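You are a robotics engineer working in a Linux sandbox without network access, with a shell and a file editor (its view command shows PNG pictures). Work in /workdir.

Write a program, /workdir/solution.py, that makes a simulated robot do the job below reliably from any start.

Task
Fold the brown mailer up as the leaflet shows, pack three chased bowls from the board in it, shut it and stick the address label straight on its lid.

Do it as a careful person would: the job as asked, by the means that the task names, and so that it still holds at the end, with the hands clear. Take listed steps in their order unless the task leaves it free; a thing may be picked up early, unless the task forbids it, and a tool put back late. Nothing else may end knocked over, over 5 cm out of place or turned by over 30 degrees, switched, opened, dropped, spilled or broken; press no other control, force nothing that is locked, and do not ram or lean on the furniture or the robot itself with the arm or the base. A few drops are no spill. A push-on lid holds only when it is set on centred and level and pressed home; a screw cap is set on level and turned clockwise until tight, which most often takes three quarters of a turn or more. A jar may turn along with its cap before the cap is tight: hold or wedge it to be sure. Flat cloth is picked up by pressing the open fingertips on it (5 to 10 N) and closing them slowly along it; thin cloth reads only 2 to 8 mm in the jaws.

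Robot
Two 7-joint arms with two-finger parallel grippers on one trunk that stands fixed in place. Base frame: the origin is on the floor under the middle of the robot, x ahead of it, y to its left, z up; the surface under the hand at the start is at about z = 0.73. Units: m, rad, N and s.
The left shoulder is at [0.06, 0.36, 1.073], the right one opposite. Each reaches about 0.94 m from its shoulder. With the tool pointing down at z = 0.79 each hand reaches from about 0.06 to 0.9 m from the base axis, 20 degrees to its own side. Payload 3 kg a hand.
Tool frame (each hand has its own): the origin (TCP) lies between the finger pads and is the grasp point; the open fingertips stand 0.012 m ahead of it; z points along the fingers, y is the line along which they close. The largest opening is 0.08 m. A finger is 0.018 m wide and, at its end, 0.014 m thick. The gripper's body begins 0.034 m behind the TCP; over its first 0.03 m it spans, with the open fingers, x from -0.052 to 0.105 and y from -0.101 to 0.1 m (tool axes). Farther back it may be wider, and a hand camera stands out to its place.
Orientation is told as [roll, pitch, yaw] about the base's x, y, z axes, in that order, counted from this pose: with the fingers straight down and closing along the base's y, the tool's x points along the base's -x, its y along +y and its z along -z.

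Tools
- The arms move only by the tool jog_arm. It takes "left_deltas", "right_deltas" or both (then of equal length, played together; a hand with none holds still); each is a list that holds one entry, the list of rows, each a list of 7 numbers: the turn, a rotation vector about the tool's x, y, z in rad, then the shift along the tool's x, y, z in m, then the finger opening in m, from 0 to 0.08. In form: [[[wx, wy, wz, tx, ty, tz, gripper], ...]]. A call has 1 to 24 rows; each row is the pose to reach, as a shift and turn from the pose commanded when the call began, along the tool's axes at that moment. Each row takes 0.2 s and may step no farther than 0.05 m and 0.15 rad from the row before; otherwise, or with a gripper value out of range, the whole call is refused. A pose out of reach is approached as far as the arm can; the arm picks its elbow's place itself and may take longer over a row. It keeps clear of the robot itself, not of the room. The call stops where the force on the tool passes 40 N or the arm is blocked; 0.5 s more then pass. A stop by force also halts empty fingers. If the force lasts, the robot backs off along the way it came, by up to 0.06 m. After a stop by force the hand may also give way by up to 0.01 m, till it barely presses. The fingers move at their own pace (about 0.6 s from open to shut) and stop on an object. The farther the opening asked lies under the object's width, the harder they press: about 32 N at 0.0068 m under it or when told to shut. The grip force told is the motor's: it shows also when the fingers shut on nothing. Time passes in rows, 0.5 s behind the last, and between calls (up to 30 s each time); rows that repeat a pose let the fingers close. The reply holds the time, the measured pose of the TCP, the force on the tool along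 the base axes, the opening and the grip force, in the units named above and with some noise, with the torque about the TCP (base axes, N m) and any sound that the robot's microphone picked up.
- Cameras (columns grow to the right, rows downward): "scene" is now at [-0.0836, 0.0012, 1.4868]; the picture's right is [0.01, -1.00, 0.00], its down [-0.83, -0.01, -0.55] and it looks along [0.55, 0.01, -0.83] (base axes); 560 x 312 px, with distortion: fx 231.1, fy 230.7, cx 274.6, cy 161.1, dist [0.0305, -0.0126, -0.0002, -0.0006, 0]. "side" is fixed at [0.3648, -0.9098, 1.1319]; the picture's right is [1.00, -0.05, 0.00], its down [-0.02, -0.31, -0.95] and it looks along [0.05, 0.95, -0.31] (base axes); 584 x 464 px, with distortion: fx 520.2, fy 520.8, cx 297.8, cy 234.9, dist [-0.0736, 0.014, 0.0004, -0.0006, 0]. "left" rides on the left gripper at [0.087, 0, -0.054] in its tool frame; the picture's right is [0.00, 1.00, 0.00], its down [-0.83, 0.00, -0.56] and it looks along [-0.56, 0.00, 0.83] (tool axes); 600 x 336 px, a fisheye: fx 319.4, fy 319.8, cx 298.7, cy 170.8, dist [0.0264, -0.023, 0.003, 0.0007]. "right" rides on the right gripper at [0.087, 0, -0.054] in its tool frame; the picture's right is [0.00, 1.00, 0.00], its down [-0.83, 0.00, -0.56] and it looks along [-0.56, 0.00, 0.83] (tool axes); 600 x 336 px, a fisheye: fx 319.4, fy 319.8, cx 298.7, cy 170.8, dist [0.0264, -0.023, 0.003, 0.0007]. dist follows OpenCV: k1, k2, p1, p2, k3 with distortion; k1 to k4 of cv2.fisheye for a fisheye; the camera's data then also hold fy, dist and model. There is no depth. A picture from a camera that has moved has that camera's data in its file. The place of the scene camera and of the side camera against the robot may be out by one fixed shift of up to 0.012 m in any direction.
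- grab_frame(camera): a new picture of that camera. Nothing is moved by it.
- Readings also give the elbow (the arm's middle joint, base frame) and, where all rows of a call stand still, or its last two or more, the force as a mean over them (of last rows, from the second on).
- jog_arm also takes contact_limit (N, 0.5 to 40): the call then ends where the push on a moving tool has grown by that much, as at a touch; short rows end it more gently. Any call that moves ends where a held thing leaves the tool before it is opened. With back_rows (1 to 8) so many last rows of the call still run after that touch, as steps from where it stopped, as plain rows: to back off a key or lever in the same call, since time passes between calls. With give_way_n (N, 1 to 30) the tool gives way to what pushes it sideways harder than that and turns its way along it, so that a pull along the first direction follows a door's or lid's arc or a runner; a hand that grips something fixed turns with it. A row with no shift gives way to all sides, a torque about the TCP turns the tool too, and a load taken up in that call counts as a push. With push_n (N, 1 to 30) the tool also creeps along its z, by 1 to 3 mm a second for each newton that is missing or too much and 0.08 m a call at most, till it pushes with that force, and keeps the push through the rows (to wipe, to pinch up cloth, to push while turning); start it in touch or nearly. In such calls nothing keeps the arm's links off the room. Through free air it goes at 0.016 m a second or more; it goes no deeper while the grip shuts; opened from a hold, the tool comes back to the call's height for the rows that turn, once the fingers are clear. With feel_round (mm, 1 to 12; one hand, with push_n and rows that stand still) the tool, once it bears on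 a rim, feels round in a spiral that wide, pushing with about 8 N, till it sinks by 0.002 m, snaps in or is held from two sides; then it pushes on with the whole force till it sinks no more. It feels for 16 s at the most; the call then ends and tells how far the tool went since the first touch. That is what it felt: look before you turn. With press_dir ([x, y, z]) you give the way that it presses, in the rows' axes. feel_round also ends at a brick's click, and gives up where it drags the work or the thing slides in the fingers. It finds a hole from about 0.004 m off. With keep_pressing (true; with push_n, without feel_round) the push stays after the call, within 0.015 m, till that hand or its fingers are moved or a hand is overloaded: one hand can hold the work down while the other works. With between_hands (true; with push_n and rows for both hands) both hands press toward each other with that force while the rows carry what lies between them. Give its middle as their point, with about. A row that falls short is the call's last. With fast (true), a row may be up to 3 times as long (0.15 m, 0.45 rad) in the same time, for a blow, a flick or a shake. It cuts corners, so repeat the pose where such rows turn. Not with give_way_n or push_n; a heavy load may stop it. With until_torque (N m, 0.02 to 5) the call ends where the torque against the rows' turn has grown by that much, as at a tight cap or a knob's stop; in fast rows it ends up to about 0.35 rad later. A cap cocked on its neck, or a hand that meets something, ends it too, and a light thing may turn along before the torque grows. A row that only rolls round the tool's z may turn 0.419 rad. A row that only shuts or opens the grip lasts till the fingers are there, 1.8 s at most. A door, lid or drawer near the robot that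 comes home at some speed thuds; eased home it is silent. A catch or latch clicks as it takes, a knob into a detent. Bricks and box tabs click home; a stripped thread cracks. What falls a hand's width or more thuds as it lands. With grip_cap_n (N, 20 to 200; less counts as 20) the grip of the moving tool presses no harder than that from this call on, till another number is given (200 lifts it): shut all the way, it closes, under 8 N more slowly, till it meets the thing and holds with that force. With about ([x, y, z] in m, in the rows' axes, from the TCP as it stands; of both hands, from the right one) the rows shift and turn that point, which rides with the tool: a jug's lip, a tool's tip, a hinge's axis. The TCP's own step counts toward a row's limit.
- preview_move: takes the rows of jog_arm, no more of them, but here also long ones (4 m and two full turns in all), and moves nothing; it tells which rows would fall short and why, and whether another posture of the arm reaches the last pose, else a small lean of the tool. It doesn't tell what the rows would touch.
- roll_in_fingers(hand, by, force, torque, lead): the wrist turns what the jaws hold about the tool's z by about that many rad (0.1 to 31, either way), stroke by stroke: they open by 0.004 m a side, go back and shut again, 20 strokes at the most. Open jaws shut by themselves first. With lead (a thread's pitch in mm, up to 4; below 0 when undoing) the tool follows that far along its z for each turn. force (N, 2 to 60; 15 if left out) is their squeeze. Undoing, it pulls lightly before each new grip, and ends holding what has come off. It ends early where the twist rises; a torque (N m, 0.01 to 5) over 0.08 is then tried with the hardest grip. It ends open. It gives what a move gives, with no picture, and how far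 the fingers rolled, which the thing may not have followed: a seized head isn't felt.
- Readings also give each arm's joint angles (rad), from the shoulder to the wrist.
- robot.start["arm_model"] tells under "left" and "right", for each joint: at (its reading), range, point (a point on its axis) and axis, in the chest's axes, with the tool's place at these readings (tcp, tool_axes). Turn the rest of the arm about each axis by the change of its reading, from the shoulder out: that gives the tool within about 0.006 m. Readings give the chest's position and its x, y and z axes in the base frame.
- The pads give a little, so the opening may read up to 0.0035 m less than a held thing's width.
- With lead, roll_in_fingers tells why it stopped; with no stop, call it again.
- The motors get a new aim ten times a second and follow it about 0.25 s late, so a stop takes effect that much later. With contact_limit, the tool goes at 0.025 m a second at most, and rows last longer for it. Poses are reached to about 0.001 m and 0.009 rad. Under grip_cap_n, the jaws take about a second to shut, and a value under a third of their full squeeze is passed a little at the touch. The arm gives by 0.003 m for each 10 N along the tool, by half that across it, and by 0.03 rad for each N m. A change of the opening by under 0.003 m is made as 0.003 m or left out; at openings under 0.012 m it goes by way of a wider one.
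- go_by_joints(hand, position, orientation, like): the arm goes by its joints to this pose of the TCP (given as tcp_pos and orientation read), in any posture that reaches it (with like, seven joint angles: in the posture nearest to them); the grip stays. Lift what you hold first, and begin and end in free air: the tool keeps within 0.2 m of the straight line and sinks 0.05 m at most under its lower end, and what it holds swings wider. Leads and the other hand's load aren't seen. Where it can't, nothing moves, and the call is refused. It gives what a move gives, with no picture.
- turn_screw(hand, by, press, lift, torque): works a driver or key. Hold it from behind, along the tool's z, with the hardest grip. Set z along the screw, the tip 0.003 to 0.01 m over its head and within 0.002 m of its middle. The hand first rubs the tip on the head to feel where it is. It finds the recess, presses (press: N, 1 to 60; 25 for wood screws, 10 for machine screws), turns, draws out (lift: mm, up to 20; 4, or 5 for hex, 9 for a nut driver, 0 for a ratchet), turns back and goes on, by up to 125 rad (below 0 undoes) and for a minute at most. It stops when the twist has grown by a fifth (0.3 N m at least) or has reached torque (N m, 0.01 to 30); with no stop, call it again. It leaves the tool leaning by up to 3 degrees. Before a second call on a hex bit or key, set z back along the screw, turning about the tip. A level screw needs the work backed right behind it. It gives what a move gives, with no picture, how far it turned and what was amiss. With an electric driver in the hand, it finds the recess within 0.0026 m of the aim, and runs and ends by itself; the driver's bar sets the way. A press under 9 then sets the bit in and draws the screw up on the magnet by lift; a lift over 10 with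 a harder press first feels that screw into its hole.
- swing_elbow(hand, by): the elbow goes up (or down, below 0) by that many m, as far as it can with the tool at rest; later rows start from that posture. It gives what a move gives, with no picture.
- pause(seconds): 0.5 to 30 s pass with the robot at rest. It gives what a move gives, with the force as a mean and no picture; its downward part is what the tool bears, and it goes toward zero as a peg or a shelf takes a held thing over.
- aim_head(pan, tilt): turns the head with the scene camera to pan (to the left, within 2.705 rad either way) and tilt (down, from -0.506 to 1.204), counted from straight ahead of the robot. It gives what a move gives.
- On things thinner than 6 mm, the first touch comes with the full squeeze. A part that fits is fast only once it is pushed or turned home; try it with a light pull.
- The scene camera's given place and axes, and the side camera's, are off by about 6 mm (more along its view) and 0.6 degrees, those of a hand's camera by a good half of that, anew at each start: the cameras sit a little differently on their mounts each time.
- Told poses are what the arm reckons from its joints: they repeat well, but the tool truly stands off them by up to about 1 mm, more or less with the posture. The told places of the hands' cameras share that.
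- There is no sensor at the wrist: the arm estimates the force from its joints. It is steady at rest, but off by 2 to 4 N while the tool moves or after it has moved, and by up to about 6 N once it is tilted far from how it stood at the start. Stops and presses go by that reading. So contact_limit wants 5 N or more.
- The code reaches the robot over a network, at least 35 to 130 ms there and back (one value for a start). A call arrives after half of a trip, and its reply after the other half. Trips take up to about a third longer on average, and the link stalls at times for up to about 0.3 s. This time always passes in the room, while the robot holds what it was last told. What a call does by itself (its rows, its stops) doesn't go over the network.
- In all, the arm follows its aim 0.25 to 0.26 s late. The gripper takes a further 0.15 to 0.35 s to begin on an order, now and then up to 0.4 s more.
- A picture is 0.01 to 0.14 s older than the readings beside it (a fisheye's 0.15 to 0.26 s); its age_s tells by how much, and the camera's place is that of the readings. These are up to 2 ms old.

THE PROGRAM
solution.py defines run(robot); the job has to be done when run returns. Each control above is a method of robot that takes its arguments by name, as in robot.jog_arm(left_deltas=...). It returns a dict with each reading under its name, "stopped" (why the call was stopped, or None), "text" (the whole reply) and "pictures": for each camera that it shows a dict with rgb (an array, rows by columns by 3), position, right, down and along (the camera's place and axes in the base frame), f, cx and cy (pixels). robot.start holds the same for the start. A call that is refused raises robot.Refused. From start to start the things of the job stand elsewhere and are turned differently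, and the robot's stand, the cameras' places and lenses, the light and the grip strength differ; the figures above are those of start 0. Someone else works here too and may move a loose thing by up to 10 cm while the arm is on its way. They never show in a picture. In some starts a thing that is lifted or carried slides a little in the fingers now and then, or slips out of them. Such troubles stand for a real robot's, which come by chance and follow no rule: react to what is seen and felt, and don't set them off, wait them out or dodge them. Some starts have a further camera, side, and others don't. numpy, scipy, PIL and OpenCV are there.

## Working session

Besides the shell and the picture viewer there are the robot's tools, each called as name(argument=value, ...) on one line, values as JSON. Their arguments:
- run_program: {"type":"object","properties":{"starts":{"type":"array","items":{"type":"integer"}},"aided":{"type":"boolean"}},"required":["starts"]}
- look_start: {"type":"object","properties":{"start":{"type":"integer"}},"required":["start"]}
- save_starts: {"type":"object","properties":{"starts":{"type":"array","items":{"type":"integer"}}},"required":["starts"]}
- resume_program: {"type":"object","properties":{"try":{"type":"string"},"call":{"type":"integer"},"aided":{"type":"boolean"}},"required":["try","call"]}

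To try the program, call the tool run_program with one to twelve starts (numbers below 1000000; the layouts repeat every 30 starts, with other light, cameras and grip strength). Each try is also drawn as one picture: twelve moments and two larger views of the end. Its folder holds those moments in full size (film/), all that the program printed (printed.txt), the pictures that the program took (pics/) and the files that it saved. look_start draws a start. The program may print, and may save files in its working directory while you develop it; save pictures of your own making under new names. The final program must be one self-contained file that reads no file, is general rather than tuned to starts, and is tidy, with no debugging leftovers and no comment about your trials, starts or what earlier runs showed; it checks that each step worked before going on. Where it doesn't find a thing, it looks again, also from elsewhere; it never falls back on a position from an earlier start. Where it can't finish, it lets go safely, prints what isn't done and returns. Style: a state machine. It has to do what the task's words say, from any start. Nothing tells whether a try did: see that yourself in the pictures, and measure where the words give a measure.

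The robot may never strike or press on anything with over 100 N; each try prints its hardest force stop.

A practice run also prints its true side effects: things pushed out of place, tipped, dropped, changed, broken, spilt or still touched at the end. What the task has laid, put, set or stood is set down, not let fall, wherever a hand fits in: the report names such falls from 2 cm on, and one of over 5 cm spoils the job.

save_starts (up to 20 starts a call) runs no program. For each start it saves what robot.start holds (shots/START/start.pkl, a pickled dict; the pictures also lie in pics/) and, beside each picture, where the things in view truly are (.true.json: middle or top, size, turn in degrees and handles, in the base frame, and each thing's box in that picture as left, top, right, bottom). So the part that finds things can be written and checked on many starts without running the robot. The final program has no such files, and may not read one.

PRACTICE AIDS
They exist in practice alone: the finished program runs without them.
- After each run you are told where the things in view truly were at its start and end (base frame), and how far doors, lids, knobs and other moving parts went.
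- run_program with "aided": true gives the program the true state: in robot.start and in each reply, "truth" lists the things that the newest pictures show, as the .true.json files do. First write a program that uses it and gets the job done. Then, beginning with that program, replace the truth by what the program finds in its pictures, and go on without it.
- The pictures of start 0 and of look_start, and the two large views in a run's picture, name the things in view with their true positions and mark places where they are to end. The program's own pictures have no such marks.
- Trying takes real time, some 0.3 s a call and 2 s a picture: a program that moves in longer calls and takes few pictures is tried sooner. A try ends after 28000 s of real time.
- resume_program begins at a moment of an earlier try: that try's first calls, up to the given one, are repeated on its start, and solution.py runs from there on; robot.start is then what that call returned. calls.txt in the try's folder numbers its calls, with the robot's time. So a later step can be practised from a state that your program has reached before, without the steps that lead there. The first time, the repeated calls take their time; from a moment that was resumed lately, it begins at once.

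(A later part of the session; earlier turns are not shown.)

```bash
cd /workdir && wc -l src/* && cat src/a_geo.py src/b_arms.py
```

```text
  168 src/a_geo.py
  238 src/b_arms.py
  177 src/c_moves.py
   77 src/d_layout.py
  193 src/d_scene.py
  200 src/d_view.py
  711 src/e_job.py
 1764 total
"""Folds a roll-end mailer, packs three bowls in it, shuts it and labels it.

Lengths are in mm and angles in degrees, except where the robot's own calls are made.
The mailer's frame has its origin on the table under the middle of the base, X toward
the right side wall, Y toward the lid and Z up.
"""
import copy
import re
from collections import namedtuple

import cv2
import numpy as np
from scipy import ndimage, optimize
from scipy.spatial.transform import Rotation

LEFT, RIGHT = -1, 1
HAND = {LEFT: "left", RIGHT: "right"}
EX, EY, EZ = np.eye(3)


def vec(*values):
    return np.array(values, float)


def sin(angle):
    return np.sin(np.radians(angle))


def cos(angle):
    return np.cos(np.radians(angle))


def turn(axis, angle):
    return Rotation.from_rotvec(np.radians(angle) * np.asarray(axis, float)).as_matrix()


def wrap(angle):
    return (angle + 180) % 360 - 180


def steps(first, last, size):
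    """Evenly spaced values after `first` up to `last`, at most `size` apart."""
    return np.linspace(first, last, int(np.ceil(abs(last - first) / size - 1e-9)) + 1)[1:]


class Pose:
    """A rigid placement; `a @ b` chains two, `a(points)` places points."""

    def __init__(self, p=(0, 0, 0), R=np.eye(3)):
        self.p, self.R = np.array(p, float), R

    def __matmul__(self, other):
        return Pose(self(other.p), self.R @ other.R)

    def __call__(self, points):
        return np.asarray(points, float) @ self.R.T + self.p

    def inverse(self):
        return Pose(-self.R.T @ self.p, self.R.T)

    def shifted(self, *shift):
        return Pose(self.p + shift, self.R)


def yaw_of(pose):
    return np.degrees(np.arctan2(pose.R[1, 0], pose.R[0, 0]))


def hinge(point, axis, angle):
    R = turn(axis, angle)
    return Pose(point - R @ np.asarray(point, float), R)


# ---------------------------------------------------------------- the hand

TIP = 11.7                      # how far the fingertips stand ahead of the TCP
DOWN = np.diag([1.0, -1.0, -1.0])


def attitude(side, heading, lean=0.0, toward=0.0):
    """Axes of a hand that points down with its camera toward `heading` and whose wrist
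    then leans toward `toward`. Headings count from outward (0) to backward (90)."""
    if side == LEFT:
        heading, toward = 180 - heading, 180 - toward
    return turn((-sin(toward), cos(toward), 0), lean) @ turn(EZ, heading) @ DOWN


def place(point, R, on_tool=(0, 0, TIP)):
    """The tool pose with axes R that brings the tool's point `on_tool` to `point`."""
    return Pose(np.asarray(point, float) - R @ np.asarray(on_tool, float), R)


def hand_boxes(opening):
    """The gripper as boxes (low corner, high corner) in its tool frame, fingertips first."""
    half = opening / 2
    boxes = []
    for reach, top, end in ((14, -9, TIP), (19, -19, -9), (26, -34, -19)):
        boxes += [((-9, half, top), (9, half + reach, end)), ((-9, -half - reach, top), (9, -half, end))]
    boxes += [((-20, -102, -70), (20, 102, -34)), ((-26, -102, -108), (26, 102, -70)),
              ((-52, -16, -80), (-20, 16, -36)), ((20, -7, -85), (80, 7, -58)),
              ((70, -20, -85), (108, 20, -41)), ((-42, -42, -270), (42, 42, -108))]
    return np.array(boxes, float)


# ---------------------------------------------------------------- the blank

CARD = 3.0
MID = CARD / 2                  # the creases lie in the middle of the card
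HALF_DEPTH, HALF_WIDTH = 59.0, 103.2
FRONT_HEIGHT, WALL_HEIGHT = 52.5, 53.2
WALL_TOP, INNER_HEIGHT = 6.7, 51.4
LID_DEPTH, TUCK_DEPTH = 114.4, 47.4
EAR_X, WING_X, WING_DEPTH = 100.0, 92.0, 44.0
LID_Y = HALF_DEPTH + WALL_HEIGHT
TUCK_Y = LID_Y + LID_DEPTH


def blank():
    """Panels of the flat blank: name -> (parent, point on its crease, crease axis, outline)."""
    def mirrored(half):
        return half + [(-x, y) for x, y in half[::-1]]

    def arc(x, y, radius, first, last, count):
        return [(x + radius * cos(a), y + radius * sin(a)) for a in np.linspace(first, last, count)]

    edge, end = -HALF_DEPTH - FRONT_HEIGHT, TUCK_Y + TUCK_DEPTH
    panels = {
        "base": (None, (0, 0), EX, mirrored([(HALF_WIDTH, -HALF_DEPTH), (HALF_WIDTH, HALF_DEPTH)])),
        "front": ("base", (0, -HALF_DEPTH), -EX,
                  mirrored(arc(0, edge, 10, 80, 0, 5) + [(EAR_X, edge), (EAR_X, -HALF_DEPTH)])),
        "back": ("base", (0, HALF_DEPTH), EX, mirrored([(EAR_X, HALF_DEPTH), (EAR_X, LID_Y)])),
        "lid": ("back", (0, LID_Y), EX, mirrored([(WING_X, LID_Y), (WING_X, TUCK_Y)])),
        "tuck": ("lid", (0, TUCK_Y), EX, mirrored([(88, TUCK_Y)] + arc(68, end - 20, 20, 0, 90, 6))),
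    }
    top_x = HALF_WIDTH + WALL_HEIGHT
    inner_x = top_x + WALL_TOP
    end_x = inner_x + INNER_HEIGHT
    ear = [(EAR_X, 62), (155, 62), (155, 95), (132, 109), (EAR_X, 110)]
    wing = [(WING_X, 114), (107, 120), (120, 131), (130, 146), (136, 164), (136, 204), (WING_X, 220)]
    inner = [(inner_x, -56.5), (end_x, -53.5), (end_x, -42), (end_x + 3, -42), (end_x + 3, -20), (end_x, -20)]
    inner += [(x, -y) for x, y in inner[::-1]]
    for side, name in HAND.items():
        def add(part, parent, x, outline):
            panels[f"{name} {part}"] = (parent, (side * x, 0), -side * EY, [(side * u, v) for u, v in outline])

        add("front ear", "front", EAR_X, [(x, -y) for x, y in ear])
        add("back ear", "back", EAR_X, ear)
        add("wing", "lid", WING_X, wing)
        add("outer", "base", HALF_WIDTH, [(HALF_WIDTH, -60.5), (top_x, -60.5), (top_x, 60.5), (HALF_WIDTH, 60.5)])
        add("top", f"{name} outer", top_x, [(top_x, -58), (inner_x, -58), (inner_x, 58), (top_x, 58)])
        add("inner", f"{name} top", inner_x, inner)
    return {name: (parent, vec(*point, MID), axis, np.array([(x, y, MID) for x, y in outline]))
            for name, (parent, point, axis, outline) in panels.items()}


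PANELS = blank()


def fold(angles):
    """For each panel, the pose that takes it from the flat blank to these crease angles."""
    poses = {}
    for name, (parent, point, axis, _) in PANELS.items():
        poses[name] = poses[parent] @ hinge(point, axis, angles.get(name, 0.0)) if parent else Pose()
    return poses


def part(side, name):
    return f"{HAND[side]} {name}"


# ---------------------------------------------------------------- the arms

TABLE = Pose((0, 0, 730), turn(EZ, -90))    # the working frame, as the robot's base sees it
TO_TABLE = TABLE.inverse()
UPSIDE_DOWN = np.diag([-1.0, 1.0, -1.0])    # the tool's axes where its orientation reads zero
UPPER_ARM = 2
SHOULDER, WRIST = vec(360, 60, 343), vec(0, 0, -207)
STRAY = 30.0                    # mm by which a move by the joints may leave the straight line
ROW_SHIFT, ROW_TURN, ROWS = 48.0, 8.4, 24
GENTLE = 3.0                    # mm a row for coming into touch
OVERLOAD, SLIPPED = "passed its limit", "left the tool"
MID_HEADING = -52.0             # the middle of the wrist's range


class Failed(Exception):
    """A step did not work out."""


def lean_and_heading(side, R):
    """Splits a hand's axes into a lean (rotation vector) and a heading within the wrist's range."""
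    axis = np.cross(EZ, -R[:, 2])
    size = np.linalg.norm(axis)
    lean = axis * np.arctan2(size, -R[2, 2]) / max(size, 1e-9)
    camera = Rotation.from_rotvec(-lean).apply(R[:, 0])
    heading = np.degrees(np.arctan2(camera[1], side * camera[0]))
    return lean, MID_HEADING + wrap(heading - MID_HEADING)


def between(side, a, b, shares):
    """Poses on the way from a to b that keep the wrist within its range."""
    (lean_a, heading_a), (lean_b, heading_b) = lean_and_heading(side, a.R), lean_and_heading(side, b.R)
    return [Pose(a.p + s * (b.p - a.p),
                 Rotation.from_rotvec(lean_a + s * (lean_b - lean_a)).as_matrix()
                 @ attitude(side, heading_a + s * (heading_b - heading_a))) for s in shares]


def clear_of_shoulder(side, point):
    """The point, moved ahead if need be so that the elbow does not fold up to its stop."""
    x, y, z = point
    return vec(x, max(y, SHOULDER[1] + np.sqrt(max(340 ** 2 - (side * x - SHOULDER[0]) ** 2, 240 ** 2))), z)


def turn_size(a, b):
    return np.degrees(Rotation.from_matrix(a.R.T @ b.R).magnitude())


class Hand:
    """What one hand was last told (aim, opening) and what it last reported."""

    def __init__(self, side, start):
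        self.side, self.name = side, HAND[side]
        self.model = {key: np.array(value) for key, value in start["arm_model"][self.name].items()
                      if key in ("at", "range", "point", "axis", "tcp", "tool_axes")}
        self.chest = TO_TABLE @ Pose(1000 * np.array(start["chest position"]))
        self.limits = self.model["range"].T + [[0.12], [-0.12]]
        self.read(start)
        self.aim, self.opening = self.pose, min(self.width, 80.0)

    def read(self, reply):
        R = Rotation.from_euler("xyz", reply[f"{self.name}_orientation"]).as_matrix() @ UPSIDE_DOWN
        self.pose = TO_TABLE @ Pose(1000 * np.array(reply[f"{self.name}_tcp_pos"]), R)
        self.force = TO_TABLE.R @ reply[f"{self.name}_contact_force"]
        self.width = 1000 * reply[f"{self.name}_gripper_width"]
        self.joints = np.array(reply[f"{self.name}_joint angles"])

    def linkage(self, joints):
        """The joints' places and the tool's pose at these joint angles."""
        pose, points = self.chest, []
        for point, axis, angle in zip(1000 * self.model["point"], self.model["axis"], joints - self.model["at"]):
            points.append(pose(point))
            pose = pose @ hinge(point, axis / np.linalg.norm(axis), np.degrees(angle))
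        return np.array(points), pose @ Pose(1000 * self.model["tcp"], self.model["tool_axes"].T)

    def swivel(self, joints):
        """How far the elbow is swung outward about the line from shoulder to wrist."""
        shoulder, elbow, wrist = self.linkage(joints)[0][1::2]
        level = np.cross(wrist - shoulder, EZ)
        up = np.cross(level, wrist - shoulder) / np.linalg.norm(wrist - shoulder)
        return np.degrees(np.arctan2(self.side * level @ (elbow - shoulder), up @ (elbow - shoulder)))

    def solve(self, pose, joints, misposture):
        """Joint angles near `joints` that put the tool at `pose` and keep `misposture` small."""
        def misfit(joints):
            tool = self.linkage(joints)[1]
            twist = Rotation.from_matrix(tool.R @ pose.R.T).as_rotvec()
            return np.hstack([tool.p - pose.p, 300 * twist, misposture(joints)])

        return optimize.least_squares(misfit, np.clip(joints, *self.limits), bounds=self.limits, ftol=1e-4).x

    def postures(self, pose, elbow):
        """Joint angles on the way from an upright tool, with the arm in an upright plane, to the pose
        with the elbow swung out by `elbow`; the wrist stays where it is."""
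        lean, heading = lean_and_heading(self.side, pose.R)
        upright = place(pose(WRIST), attitude(self.side, heading), WRIST)
        bearing = np.arctan2(SHOULDER[0] - self.side * upright.p[0], upright.p[1] - SHOULDER[1])
        joints = [bearing, 0.2, 0, 2.2, 0, 0.9, bearing - np.radians(heading + 90)]
        postures = [self.solve(upright, joints, lambda joints: 2 * joints[UPPER_ARM])]
        shares = steps(0, 1, 12 / max(abs(elbow), np.degrees(np.linalg.norm(lean)), 1))
        for share, tilted in zip(shares, between(self.side, upright, pose, shares)):
            def misposture(joints):
                return 0.05 * (self.swivel(joints) - share * elbow) if elbow else 2 * joints[UPPER_ARM]

            postures.append(self.solve(place(pose(WRIST), tilted.R, WRIST), postures[-1], misposture))
        return postures

    def route(self, first, last, splits=3):
        """Postures up to `last` that keep the tool near the straight line from where `first` has it."""
        joints = (first + last) / 2
        middle = between(self.side, self.linkage(first)[1], self.linkage(last)[1], [0.5])[0]
        stray = self.linkage(joints)[1]
        if not splits or np.linalg.norm(stray.p - middle.p) + turn_size(stray, middle) < STRAY:
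            return [last]
        joints = self.solve(middle, joints, lambda other: 3 * (other - joints))
        return self.route(first, joints, splits - 1) + self.route(joints, last, splits - 1)

    def row(self, pose, opening):
        step = self.aim.inverse() @ pose
        return [*map(float, Rotation.from_matrix(step.R).as_rotvec()), *map(float, step.p / 1000), opening / 1000]


class Arms:
    """Moves the hands along lists of poses; a number in such a list sets the finger opening."""

    def __init__(self, robot):
        self.robot = robot
        self.hands = {side: Hand(side, robot.start) for side in HAND}
        self.clicks = 0
        self.trail = []     # the aims passed since the last move through free air

    def __getitem__(self, side):
        return self.hands[side]

    def read(self, reply):
        self.clicks += sum(line.count("click") for line in re.findall("heard:.*", reply["text"]))
        for hand in self.hands.values():
            hand.read(reply)
        return reply

    def rows(self, paths, pace):
        """Cuts the paths into rows; the hands pass their n-th poses together."""
        legs = {}
        for side, path in paths.items():
            pose, opening, legs[side] = self[side].aim, self[side].opening, []
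            for item in path:
                if isinstance(item, Pose):
                    legs[side].append((pose, item, opening))
                    pose = item
                else:
                    opening = float(item)
            if not path or not isinstance(path[-1], Pose):
                legs[side].append((pose, pose, opening))
        rows = {side: [] for side in paths}
        for n in range(max(map(len, legs.values()))):
            now = {side: leg[n] if n < len(leg) else (leg[-1][1], *leg[-1][1:]) for side, leg in legs.items()}
            count = 1
            for side, (a, b, _) in now.items():
                way = between(side, a, b, np.linspace(0, 1, 9))
                turned = 8 * max(map(turn_size, way, way[1:]))
                count = max(count, np.linalg.norm(b.p - a.p) / pace, turned / ROW_TURN)
            for side, (a, b, opening) in now.items():
                rows[side] += [(pose, opening) for pose in between(side, a, b, steps(0, 1, 1 / count))]
        return rows

    def jog(self, rows):
        """One call of the robot; tells how many rows it played, and why if not all."""
        deltas = {f"{HAND[side]}_deltas": [[self[side].row(*row) for row in rows[side]]] for side in rows}
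        reply = self.read(self.robot.jog_arm(**deltas))
        short = re.search("out of reach.*", reply["text"])
        trouble = reply["stopped"] or (short and short[0])
        row = trouble and re.search(r"row (\d+)", trouble)
        played = ROWS if not trouble else int(row[1]) - 1 if row else 0
        self.trail.append({side: [self[side].aim] + [pose for pose, _ in rows[side][:played]] for side in rows})
        for side in rows:
            self[side].aim, self[side].opening = rows[side][-1]
        for side in () if not trouble else HAND if OVERLOAD in trouble else rows:
            self[side].aim = self[side].pose
        return played, trouble

    def work(self, paths, pace=10.0, bears=(OVERLOAD, SLIPPED)):
        """Plays the paths at `pace` mm a row at most. The hands may be in touch with something.
        A few stops of the kinds that it `bears`, a jolt or card that yields in the fingers, are taken up again."""
        rows, setbacks = self.rows(paths, pace), 0
        resting = {side: [self[side].aim] for side in HAND if side not in paths}
        while any(rows.values()):
            played, trouble = self.jog({side: rows[side][:ROWS] for side in rows})
            rows = {side: rows[side][max(played - bool(trouble), 0):] for side in rows}
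            if trouble:
                setbacks += 1
                if setbacks > 3 or not any(kind in trouble for kind in bears):
                    raise Failed(trouble)
                if resting and OVERLOAD in trouble:
                    self.jog(self.first_rows(resting))
                again = self.first_rows({side: [rows[side][0][1], rows[side][0][0]] for side in rows}, whole=True)
                rows = {side: again[side] + rows[side][1:] for side in rows}

    def first_rows(self, paths, whole=False):
        return {side: rows if whole else rows[:ROWS] for side, rows in self.rows(paths, GENTLE).items()}

    def go(self, paths, pace=ROW_SHIFT):
        """A move that ends in free air, where the readings tell what the aims truly are."""
        self.trail = []
        self.work(paths, pace, bears=(SLIPPED,))
        self.trail = []
        for side in paths:
            self[side].aim = self[side].pose

    def retrace(self):
        """Takes the hands back the way they came, so that bent card unbends."""
        trail, self.trail = self.trail, []
        for paths in trail[::-1]:
            self.work({side: path[::-1] for side, path in paths.items()}, 20)

    def ease(self, *sides):
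        """Takes the pressure off hands that press on something, without letting them slide."""
        self.work({side: [self[side].pose, self[side].pose.shifted(0, 0, 4)] for side in sides}, GENTLE)

    def travel(self, side, pose, elbow=0):
        """A move through free air by the joints, which leaves the arm in a known posture."""
        hand, self.trail = self[side], []
        last = hand.postures(pose, elbow)[-1]
        if np.abs(last - hand.joints).max() < 0.03:
            return self.go({side: [pose]})
        for joints in hand.route(hand.joints, last):
            goal = TABLE @ hand.linkage(joints)[1]
            orientation = Rotation.from_matrix(goal.R @ UPSIDE_DOWN).as_euler("xyz")
            reply = self.read(self.robot.go_by_joints(hand=hand.name, position=(goal.p / 1000).tolist(),
                                                      orientation=orientation.tolist(), like=joints.tolist()))
            hand.aim = hand.pose
            if reply["stopped"]:
                raise Failed(reply["stopped"])

    def grip(self, side, opening):
        self.work({side: [opening]})

    def wait(self, seconds):
        self.read(self.robot.pause(seconds=seconds))
```

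```bash
cd /workdir && cat src/c_moves.py
```

```text
# ---------------------------------------------------------------- where a hand stands, in the mailer's frame

SIDE_CHAIN = ("outer", "top", "inner")
BOXED = {"front": 90, "back": 90,
         **{part(side, name): 90 for side in HAND for name in ("front ear", "back ear", *SIDE_CHAIN)}}
RIM = WALL_HEIGHT + CARD        # height of the finished walls and of the shut lid
FRONT_CORNER, BACK_CORNER = (-9, 0, TIP), (9, 0, TIP)   # edges of the shut fingertips

LIFTER_X, LIFTER_LEAN = 42.0, 10.0      # where the right hand takes the front wall, and how far it leans outward

LABEL_PLACE = (24, 0)
LABEL_FREE = 70.0               # so much of the held label stands out of the fingers
LABEL_LEAN = 48.0               # the held label stands this far off upright
LABEL_TOUCH = LABEL_FREE * cos(LABEL_LEAN)

# Attitudes along a stroke: (crease angle, heading, lean, toward).
BACK_EAR_STROKE = [(-24, 8, 18, -5), (0, 0, 18, 0), (15, -20, 18, -15), (30, -40, 18, -20), (45, -50, 18, -20),
                   (80, -60, 18, -20), (100, -80, 22, -30), (115, -90, 24, -40), (135, -90, 24, -50),
                   (145, -90, 23, -65)]
FRONT_EAR_STROKE = [(-40, -150, 15, -90), (50, -150, 15, -90), (80, -135, 15, -90), (110, -120, 15, -90),
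                    (130, -105, 12, -30), (150, -105, 15, 30)]


def springs_back_to(deepest):
    """The angle at which a crease comes to rest after it was folded to `deepest`."""
    return 0.616 * (deepest - 5)


def stroke_attitude(side, stroke, angle):
    at, heading, lean, toward = np.array(stroke, float).T
    heading, x, y = (np.interp(angle, at, values) for values in (heading, lean * cos(toward), lean * sin(toward)))
    return attitude(side, heading, np.hypot(x, y), np.degrees(np.arctan2(y, x)))


def against(point, normal, R):
    """The tool pose whose shut fingertips touch the plane through `point` from the side `normal`."""
    inward = R.T @ -normal
    reach = max((np.where(inward > 0, high, low) - (0, 0, TIP)) @ inward for low, high in hand_boxes(0)[:2])
    return place(point + normal * reach, R)


def wall_point(wall, x, height, angle, off=0.0):
    """A point `off` mm off the outer face of the front or back wall, `height` from its crease."""
    way = -1 if wall == "front" else 1
    return fold({wall: angle})[wall]((x, way * (HALF_DEPTH + height), -off))


def front_lift(angle, opening=80.0, gap=-3.0):
    """The right hand astride the front wall, which it lifts by its free edge with the near pad."""
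    R = turn(EX, np.interp(angle, (0, 20, 40, 70, 90), (13, 22, 22, 10, 0))) @ attitude(RIGHT, 0, LIFTER_LEAN)
    edge = wall_point("front", LIFTER_X, FRONT_HEIGHT + gap * np.interp(angle, (35, 62), (1, 0)), angle)
    return place(edge, R, (0, opening / 2, TIP - np.interp(angle, (55, 90), (11, 27.5))))


def front_press(angle):
    """The left fingertips flat on the free edge of the front wall."""
    edge = wall_point("front", -86, FRONT_HEIGHT, angle)
    return place(edge, attitude(LEFT, 0))


def front_pinch(side, x, angle, lean, height=41):
    upright = Pose((side * x, -HALF_DEPTH, MID + height), attitude(side, 0, lean, 0))
    return hinge(vec(0, -HALF_DEPTH, MID), -EX, angle - 90) @ upright


def back_lift(angle):
    """The right finger reaching in from the side under the tuck flap, while back wall and lid lie low."""
    point = wall_point("back", 68, 186, angle, np.interp(angle, (20, 90), (36.5, 14.5)))
    return place(point, attitude(RIGHT, -195, 45, 0))


def back_push(angle, height=198):
    R = attitude(RIGHT, -90, np.interp(angle, (55, 90, 130, 150), (-10, 0, 25, 18)), 90)
    return place(wall_point("back", np.interp(angle, (55, 125), (55, 20)), height, angle), R, BACK_CORNER)


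def back_ear_push(side, angles, angle):
    """Opening and pose of a hand that straddles the back ear and pushes it with one pad."""
    name = part(side, "back ear")
    ear, R = fold({**angles, name: angle})[name], stroke_attitude(side, BACK_EAR_STROKE, angle)
    opening, normal = np.interp(angle, (100, 136), (80, 52)), -ear.R[:, 2]
    inward = R.T @ -normal
    point = ear((side * np.interp(angle, (40, 136), (145, 150)), 81, 0))
    point = point + normal * (9 * abs(inward[0]) - 20 * min(inward[2], 0))
    return opening, place(point, R, (0, -np.sign(inward[1]) * opening / 2, TIP))


def front_ear_push(side, angles, angle):
    name = part(side, "front ear")
    ear = fold({**angles, name: angle})[name]
    return 0.0, against(ear((side * 143, -79, 0)), -ear.R[:, 2], stroke_attitude(side, FRONT_EAR_STROKE, angle))


def side_point(side, chain, distance):
    """A point on the outer face of the inner wall, `distance` from the base along the card, and its normal."""
    wall = fold({part(side, name): angle for name, angle in zip(SIDE_CHAIN, chain)})[part(side, "inner")]
    return wall((side * (HALF_WIDTH + distance), -5, 0)), -wall.R[:, 2]


def tipping(angle):
    """Tips the mailer backward about the crease of its back wall."""
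    return hinge(vec(0, HALF_DEPTH, MID), -EX, angle)


def side_lift(side, angle, tipped=0.0):
    """The finger under the unfolded side: first its flank at the free edge, then its tip on the face."""
    R = attitude(side, -180, np.interp(angle, (20, 40, 60), (22, 30, 36)), np.interp(angle, (30, 60), (0, -35)))
    if angle <= 50:
        edge = side_point(side, (angle, 0, 0), 112.8)[0] + (0, -20, 80 * sin(tipped))
        return place(edge, R, (9, 0, TIP - 19))
    point, normal = side_point(side, (angle, 0, 0), 96)
    return against(point + (0, -15, 0), normal, R)


def straddle(side, x, z, opening):
    """A hand astride the side wall, with the pad of its inner finger `x` from the middle."""
    return place((side * (x + opening / 2), -5, z), attitude(side, -90))


def lid_pinch(side, angle):
    """A hand that holds the back wall and the unfolded lid by the far end of the tuck flap."""
    return hinge(vec(0, HALF_DEPTH, MID), EX, angle - 90) @ Pose((side * 35, HALF_DEPTH, MID + 203), attitude(side, 0, 15))


def tuck_pinch(angle):
    flat = hinge(vec(0, TUCK_Y, MID), -EX, 90) @ Pose((-40, TUCK_Y, MID + 30), attitude(LEFT, 0))
    return fold({**BOXED, "tuck": angle})["tuck"] @ flat


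def tuck_push(angle, opening=30):
    point = fold({**BOXED, "tuck": angle})["tuck"]((-40, TUCK_Y + np.interp(angle, (85, 95, 125), (40, 26, 33)), 0))
    return place(point + (0, np.interp(angle, (85, 95), (14, 0)) + opening / 2, 0), attitude(LEFT, 0))


def wing_push(side, angle):
    name = part(side, "wing")
    wing = fold({**BOXED, name: angle})[name]
    R = attitude(side, -180, 62, np.interp(angle, (0, 90, 150), (10, 0, -22)))
    return against(wing((side * (WING_X + 33), LID_Y + 42, 0)), -wing.R[:, 2], R)


def lid_draw(angle):
    """The right fingertips flat on the lid's front crease; they bear on it to draw it off upright."""
    crease = fold({**BOXED, "lid": angle})["lid"]((0, TUCK_Y, MID))
    return place(crease + (0, 6, MID + 0.5 - np.interp(angle, (15, 30), (3, 0))), attitude(RIGHT, 0))


def lid_straddle(lid, tuck, level=0.0):
    """Opening and pose of a hand with one fingertip on the lid and one on the tuck flap, which it
    bends to `tuck`. As `level` goes to 1 the hand rights itself about the fingertip on the lid."""
    panels = fold({**BOXED, "lid": lid, "tuck": tuck})
    on_lid = panels["lid"]((0, TUCK_Y - 35, 0))
    _, y, z = on_lid - panels["tuck"]((0, TUCK_Y + 30, 0))
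    opening, lean = np.hypot(y, z) + 5 * level, np.degrees(np.arctan2(z, y)) * (1 - level)
    return opening, place(on_lid + (4, 0, 0), attitude(RIGHT, 0, lean, -90) @ turn(EY, -14), (8, -opening / 2, TIP))


def backstop():
    """The open left hand behind the back wall, clear of a right hand that works on the lid."""
    return place((0, HALF_DEPTH - 1, 46), turn(EY, -12) @ attitude(LEFT, 90, 23, 90), (-9, 47, TIP))


def label_pinch(x, y, z):
    """The right hand coming from the left, with its pads in a plane that rises toward the robot
    and their leading corner at this point."""
    return place((x, y, z), attitude(RIGHT, 0, LABEL_LEAN, -90) @ turn(EY, 58), FRONT_CORNER)


HELD_LABEL = label_pinch(0, 0, 0).inverse() @ Pose(R=turn(EX, LABEL_LEAN - 93)) @ Pose((8, LABEL_FREE - 40, 0))


def label_lowered(height):
    """The pinch when the label's far edge lies in its place on the lid and the pads are `height` above it."""
    x, y = LABEL_PLACE
    return label_pinch(x - 8, y + 40 - np.sqrt(LABEL_FREE ** 2 - min(height, LABEL_TOUCH) ** 2) + 1.5 * (height < LABEL_TOUCH), RIM + height)
```

```bash
cd /workdir && sed -n 1,380p src/e_job.py
```

```text
# ---------------------------------------------------------------- the job

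SAFE_HEIGHT = 235.0             # fingertips this high pass over the upright lid
BOWL_PLACES = [((34, -2), (56, 26)), ((-34, -2), (-56, 26)), ((0, -11), None)]    # set down at, pushed on to
TRIES = 3

State = namedtuple("State", "name action creases is_done")


def ears(side):
    return [part(side, "back ear"), part(side, "front ear")]


class Job:
    def __init__(self, robot):
        self.arms = Arms(robot)
        self.scene = Scene(self.arms)
        self.angles = self.scene.angles
        self.go, self.travel = self.arms.go, self.arms.travel
        self.work, self.wait = self.arms.work, self.arms.wait
        self.troubles = (Failed, robot.Refused)
        self.holding, self.latched = set(), set()
        self.attempt, self.labelled = 0, False

    # ---- the state machine

    def states(self):
        """In the leaflet's order: what each state does, which creases it moves and how to tell that it worked."""
        def past(angle, *creases):
            return lambda: all(self.angles[name] > angle for name in creases)

        def side_states(side):
            outer, top, inner = (part(side, name) for name in SIDE_CHAIN)
            walls = ["front", "back"] * (side == LEFT)
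            return [
                State(f"fold the {HAND[side]} ears in", lambda: self.fold_ears(side), walls + ears(side), past(55, *ears(side))),
                State(f"raise the {HAND[side]} side", lambda: self.raise_side(side), walls + [outer], past(25, outer)),
                State(f"roll the {HAND[side]} side in", lambda: self.fold_side(side), walls + [outer, (top, inner)],
                      lambda: side in self.latched and past(78, outer, top)()),
            ]

        def wing_state(side):
            wing = part(side, "wing")
            return State(f"fold the {wing}", lambda: self.fold_wing(side), [wing], past(78, wing))

        front = ["front", part(LEFT, "front ear"), part(RIGHT, "front ear")]
        return [
            State("find the things", self.survey, [], lambda: self.scene.loose),
            State("lift the front wall", self.lift_front, front, lambda: self.holding),
            State("crease the front wall", self.crease_front, front, past(88, "front")),
            State("start the back crease", self.crease_back, ["back", "front"], past(12, "back")),
            State("lift the back wall", self.lift_back, ["back"], past(33, "back")),
            State("crease the back wall", self.push_back_over, ["back", "front"], past(76, "back")),
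            *side_states(LEFT),
            *side_states(RIGHT),
            State("pack the bowls", self.pack, [], lambda: len(self.scene.packed) >= 3),
            State("fold the tuck flap", self.fold_tuck, ["tuck"], past(55, "tuck")),
            wing_state(LEFT),
            wing_state(RIGHT),
            State("bend the lid forward", self.bend_lid, ["lid"], past(30, "lid")),
            State("shut the lid", self.shut, ["lid"], past(85, "lid")),
            State("stick the label on", self.stick_label, ["lid"], lambda: self.labelled),
        ]

    def run(self):
        states = self.states()
        while states and self.attempt < TRIES:
            if self.carry_out(states[0]):
                states, self.attempt = states[1:], 0
            else:
                self.attempt += 1
        if states:
            print("Not done:", "; ".join(state.name for state in states))
        self.withdraw()

    def carry_out(self, state):
        """One attempt at a state, followed by a look at what came of it."""
        print(f"{state.name}, attempt {self.attempt + 1}")
        if not self.succeeds(state.action):
            self.withdraw()
        if (self.scene.loose or self.scene.packed) and not self.succeeds(self.look, *state.creases):
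            self.withdraw()
            return False
        return state.is_done()

    def succeeds(self, action, *arguments):
        try:
            action(*arguments)
        except self.troubles as trouble:
            print(f"Trouble: {trouble}")
            return False
        return True

    def withdraw(self):
        """Backs out of the last stroke, lets go of what the hands hold or press and takes them up out of the work."""
        def lift(side):
            hand = self.arms[side]
            if hand.opening < hand.width - 0.5:
                self.work({side: [hand.pose, min(hand.width + 20, 80)]}, GENTLE)
            if hand.pose.p[2] < SAFE_HEIGHT - 20:
                back = hand.pose @ Pose((0, 0, -50))
                self.go({side: [back, back.shifted(0, 0, max(SAFE_HEIGHT - back.p[2], 0))]}, 15)

        self.succeeds(self.arms.retrace)
        for side in sorted(HAND, key=lambda side: (side in self.holding, -self.arms[side].pose.p[2])):
            self.succeeds(lift, side)
        self.holding.clear()

    # ---- getting about

    @property
    def box(self):
        return self.scene.box

    def at(self, point, R):
        return self.box @ place(point, R)

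    def outward(self, pose, side, x, y, z):
        """The pose shifted along the mailer's axes, x toward this side."""
        return pose.shifted(*self.box.R @ (side * x, y, z))

    def perch(self, side):
        """Where a hand waits and looks at the mailer from."""
        x, y, _ = clear_of_shoulder(side, self.box.p + (side * 160, -110, 0))
        return place((x, y, SAFE_HEIGHT), attitude(side, np.degrees(np.arctan2(y - self.box.p[1] - 40, 160))))

    def rest(self, *sides):
        for side in sides:
            self.travel(side, self.perch(side))

    def look(self, *creases):
        """Looks at the mailer with the hands that do not hold it."""
        sides = [side for side in (RIGHT, LEFT) if side not in self.holding]
        self.rest(*sides)
        self.scene.follow(self.scene.views(*sides), creases)

    def survey(self):
        self.go({side: [80, place((side * (330 + 30 * self.attempt), 400, 300), attitude(side, -90))] for side in HAND})
        overview, views = self.scene.find_blank(0.9 - 0.1 * self.attempt), []
        x, y, _ = self.box((0, 40, 0))
        for heading, dx, dy, z in ((-90, 210 + 40 * self.attempt, -150, 270), (0, 150, -60, 200)):
            self.go({side: [place(clear_of_shoulder(side, (x + side * dx, y + dy, z)), attitude(side, heading))]
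                     for side in HAND})
            views += self.scene.views(LEFT, RIGHT)
        self.rest(LEFT, RIGHT)
        self.scene.take_stock(overview, views + self.scene.views(LEFT, RIGHT))

    def station(self, y, left_room, right_room, behind=80):
        """A square place for the mailer at depth y, near the middle, with this room to either side."""
        low, high = self.scene.free_span(y - 80, y + behind)
        low, high = low + left_room, high - right_room
        return Pose((np.clip(0, low, high) if low < high else (low + high) / 2, y, 0))

    def depth(self, nearest, farthest):
        """The handiest depth for the mailer within these distances from the table's edge."""
        return np.clip(500, self.scene.edge + nearest, self.scene.edge + farthest)

    # ---- moving and holding the mailer

    def slide(self, goal):
        """Slides the flat blank over the table under a fingertip on each side; they run a little ahead of it."""
        def hands(boxes, *heights):
            return {side: [0] + [box @ place((side * 130, 12 - side * skew, z), R @ attitude(side, 0))
                                 for box in boxes for z in heights] for side in HAND}

        def ahead(box):
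            return nudged(box, *0.08 * (box.p - self.box.p)[:2], 0.08 * wrap(yaw_of(box) - yaw_of(self.box)))

        way = [ahead(box) for box in self.scene.free_way(goal)]
        skew, R = np.clip(yaw_of(self.box), -30, 30), turn(EZ, -yaw_of(self.box) / 2)
        self.go(hands([self.box], 110, 14))
        self.work(hands([self.box], -1), GENTLE)
        self.work(hands(way, -1), 20)
        self.arms.ease(LEFT, RIGHT)
        self.scene.box = goal
        self.go(hands(way[-1:], 60))
        self.look()

    def pinch_front(self, side, x, lean, elbow=0):
        pose = self.box @ front_pinch(side, x, 89, lean)
        self.travel(side, pose @ Pose((0, 0, -75)), elbow)
        self.go({side: [30, pose]}, 15)
        self.close_on(side, "front wall")
        self.angles["front"] = 89

    def close_on(self, side, panel):
        self.arms.grip(side, 0)
        if not 1 < self.arms[side].width < 7:
            raise Failed(f"the {panel} is not in the fingers")
        self.holding.add(side)

    def carry(self, side, goal):
        """Draws the mailer to `goal` with the hand that holds it."""
        now = self.arms[side].aim
        then = goal @ self.box.inverse() @ now
        self.work({side: [now.shifted(0, 0, 2), then.shifted(0, 0, 2), then]}, 15)
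        self.scene.box = goal

    def bear_down(self, side, by):
        self.work({side: [self.arms[side].aim.shifted(0, 0, -by)]}, 2)

    def let_go(self, side, opening=30):
        self.work({side: [self.arms[side].pose]}, 2)
        self.arms.grip(side, opening)
        self.holding.discard(side)
        self.go({side: [self.arms[side].aim @ Pose((0, 0, -65))]}, 30)

    def pin(self, side, pose, opening, elbow=0):
        """Presses the card on the table with the fingertips at `pose`."""
        self.travel(side, pose.shifted(0, 0, 80), elbow)
        self.go({side: [opening, pose.shifted(0, 0, 16)]}, 20)
        self.work({side: [pose]}, GENTLE)
        self.bear_down(side, np.clip((16 - self.arms[side].force[2]) / 2.5, -2, 3))

    def hold_wall(self, side):
        pose = self.at((side * 99.8, -42, 32), attitude(side, -90))
        self.travel(side, pose.shifted(0, 0, 80))
        self.go({side: [40, pose]}, 16)
        self.arms.grip(side, 0)
        if not 6 < self.arms[side].width < 14:
            raise Failed("the side wall is not in the fingers")
        self.bear_down(side, 4)

    # ---- front and back wall

    def bring_to_edge(self):
        """Squares the blank with its front wall over the table's edge, where a finger gets under it."""
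        edge = self.scene.edge
        least, most = 13, np.clip(edge - ROBOT_FRONT - 5, 21, 35)
        goal = self.station(edge + HALF_DEPTH + FRONT_HEIGHT - (least + most) / 2, 232, 232)
        for _ in range(2 * TRIES):
            overhang = edge - self.box(wall_point("front", LIFTER_X, FRONT_HEIGHT, 0))[1]
            if least <= overhang <= most and abs(self.box.p[0] - goal.p[0]) < 15 and abs(yaw_of(self.box)) < 5:
                return
            self.slide(goal)
        raise Failed("the blank does not slide into place")

    def lift_front(self):
        """Lifts the front wall by its overhanging edge, and closes the right hand on it once it is upright."""
        def closing(opening):
            return [opening, self.box @ front_lift(92, opening)]

        first = self.angles["front"]
        if first < 25:
            self.bring_to_edge()
        holder = self.at((-38, 25, 0), attitude(LEFT, 0, 18))
        start = self.box @ front_lift(first, gap=6 + first / 5)
        self.travel(RIGHT, start.shifted(40, 0, 80))
        self.pin(LEFT, holder, 80)
        self.go({RIGHT: [80, start.shifted(0, 0, 22)]}, 20)
        self.go({RIGHT: [start]}, GENTLE)
        if self.arms[RIGHT].pose.p[2] > start.p[2] + 3:
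            raise Failed("the finger does not get past the table's edge")
        self.work({RIGHT: [self.box @ front_lift(first)]}, 2)
        self.work({RIGHT: [self.box @ front_lift(angle) for angle in steps(first, 92, 6)]
                   + [item for opening in steps(80, 12, 14) for item in closing(opening)]})
        self.arms.ease(LEFT)
        self.close_on(RIGHT, "front wall")
        self.go({LEFT: [self.outward(holder, LEFT, 30, 0, 90)]}, 30)
        self.work({RIGHT: [self.box @ front_pinch(RIGHT, LIFTER_X, 90, LIFTER_LEAN, 37)]}, GENTLE)
        self.angles["front"] = 90

    def stand_front_up(self):
        """Takes the slanting front wall between the right fingers, which set it upright as they close."""
        def astride(share):
            return self.box @ front_pinch(RIGHT, LIFTER_X, 90, LIFTER_LEAN, 37).shifted(0, share * (rear + fore) / 2, 0)

        angle = self.angles["front"]
        rear, fore = 16 - 24 * cos(angle) / sin(angle), -16 - FRONT_HEIGHT * cos(angle)
        self.travel(RIGHT, astride(1).shifted(0, 0, 70))
        self.go({RIGHT: [rear - fore, astride(1)]}, 15)
        self.work({RIGHT: [item for share in steps(1, 0, 0.2)
                           for item in (12 + share * (rear - fore - 12), astride(share))]})
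        self.close_on(RIGHT, "front wall")

    def crease_front(self):
        """Leans the front wall over in the right hand; the left then presses it further by its edge,
        so that it springs back to square."""
        def presser(angle, bearing=4.0):
            return (self.box @ front_press(angle)).shifted(0, 0, -bearing)

        deepest, hand = 153 + 3 * self.attempt, self.arms[LEFT]
        if not self.holding:
            self.stand_front_up()
        self.carry(RIGHT, self.station(self.depth(75, 165), 232, 232, 220))
        self.angles["front"] = 90
        self.look()
        upright = self.box.inverse() @ self.arms[RIGHT].pose
        self.work({RIGHT: [self.box @ hinge(vec(0, -HALF_DEPTH, MID), -EX, angle) @ upright for angle in steps(0, 28, 4)]})
        self.travel(LEFT, presser(114, -50))
        self.go({LEFT: [0, presser(114, -10)]}, 10)
        self.work({LEFT: [presser(114, 6)]}, GENTLE)
        self.let_go(RIGHT)
        self.work({LEFT: [presser(angle) for angle in steps(114, deepest, 5)]}, 5)
        for _ in range(3):
            self.wait(1)
            self.bear_down(LEFT, np.clip(hand.pose.p[2] - presser(deepest, 0).p[2], -3, 4))
        self.wait(3)
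        self.work({LEFT: [presser(angle, 1) for angle in steps(deepest, 110, 6)]}, 6)
        self.go({LEFT: [presser(98, -10), presser(95, -50)]}, 12)
        self.angles.update({"front": springs_back_to(deepest), **{part(side, "front ear"): -34 for side in HAND}})

    def crease_back(self):
        """Tips the base up about the pinned back wall; let down again, it lifts the lid off the table."""
        def tipped(first, last):
            return [self.box @ tipping(angle) @ front_pinch(LEFT, 70, 89 - min(angle, 10), 15)
                    for angle in steps(first, last, 4)]

        holder = self.at((70, 100, -2), attitude(RIGHT, 90, 15, 45))
        self.pinch_front(LEFT, 70, 15)
        self.pin(RIGHT, holder, 0, 20)
        self.work({LEFT: tipped(0, 60)})
        self.wait(3)
        self.work({LEFT: tipped(60, 30)})
        self.arms.ease(RIGHT)
        self.go({RIGHT: [holder.shifted(10, 10, 42), holder.shifted(90, 10, 110)]}, 25)
        self.travel(RIGHT, self.at((270, 60, 200), attitude(RIGHT, 0)))
        self.work({LEFT: tipped(30, 0)})
        self.angles["back"] = 22
        self.carry(LEFT, self.station(self.depth(45, 165), 232, 232, 220))
        self.let_go(LEFT)

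    def lift_back(self):
        def lifter(first, last):
            return [self.box @ back_lift(angle) for angle in steps(first, last, 6)]

        first, holder = self.angles["back"], self.at((-30, -22, -3), attitude(LEFT, -90, 8, -90))
        start = self.box @ back_lift(first - 3)
        self.travel(RIGHT, start.shifted(130, -20, 110))
        self.pin(LEFT, holder, 70)
        self.go({RIGHT: [0, start.shifted(50, 0, 50), start]}, 25)
        self.work({RIGHT: lifter(first, 100)}, 20)
        self.wait(3)
        self.work({RIGHT: lifter(100, 40)}, 25)
        self.angles["back"] = 54
        self.arms.ease(LEFT)
        self.go({LEFT: [holder.shifted(0, 0, 80)], RIGHT: [self.arms[RIGHT].aim.shifted(150, -20, 60)]}, 25)

    def push_back_over(self):
        def pusher(first, last, *height):
            return [self.box @ back_push(angle, *height) for angle in steps(first, last, 5)]

        first, holder = self.angles["back"], self.at((-198, 0, -4), attitude(LEFT, 0))
        start = (self.box @ back_push(first, 215)).shifted(0, 10, -22)
        self.pin(LEFT, holder, 50)
        self.travel(RIGHT, self.outward(start, RIGHT, 170, -30, 50))
        self.go({RIGHT: [0, self.outward(start, RIGHT, 120, 0, 0), start]})
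        self.work({RIGHT: pusher(first, 132)}, 20)
        self.work({RIGHT: [self.box @ back_push(132, 60), self.box @ back_push(134, 46)]}, 12)
        self.work({RIGHT: pusher(134, 158, 46)}, 4)
        self.wait(6)
        self.work({RIGHT: [self.box @ back_push(132, 46), self.box @ back_push(130)] + pusher(130, 78)}, 20)
        self.angles["back"] = 86
        self.arms.ease(LEFT)
        self.go({RIGHT: [self.arms[RIGHT].aim.shifted(0, 10, 60)], LEFT: [holder.shifted(0, 0, 110)]})
        self.go({RIGHT: [self.at((200, 30, 260), attitude(RIGHT, -90))]})

    # ---- ears and side walls

    def hold_front(self, side):
        """Takes the mailer by its front wall to where there is room to work on its other side, and holds it there."""
        if side in self.holding:
            return
        self.pinch_front(side, *((82, 22, 21) if side == RIGHT else (72, 28, 0)))
        self.carry(side, self.station(self.depth(65, 260), *((240, 232) if side == RIGHT else (125, 315))))
        self.bear_down(side, 6)
        self.look()

    def fold_ears(self, side):
        self.hold_front(-side)
        if self.angles[part(side, "back ear")] <= 55:
            self.fold_ear(side, "back ear", back_ear_push, (-23, 136, 66), [(50, -5, 120), (18, 0, 50)], (20, -10, 70))
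        if self.angles[part(side, "front ear")] <= 55:
            self.fold_ear(side, "front ear", front_ear_push, (-45, 145, 72), [(0, 0, 70)], (25, -10, 70))

    def fold_side(self, side):
        if side == RIGHT:
            self.hold_front(LEFT)
```

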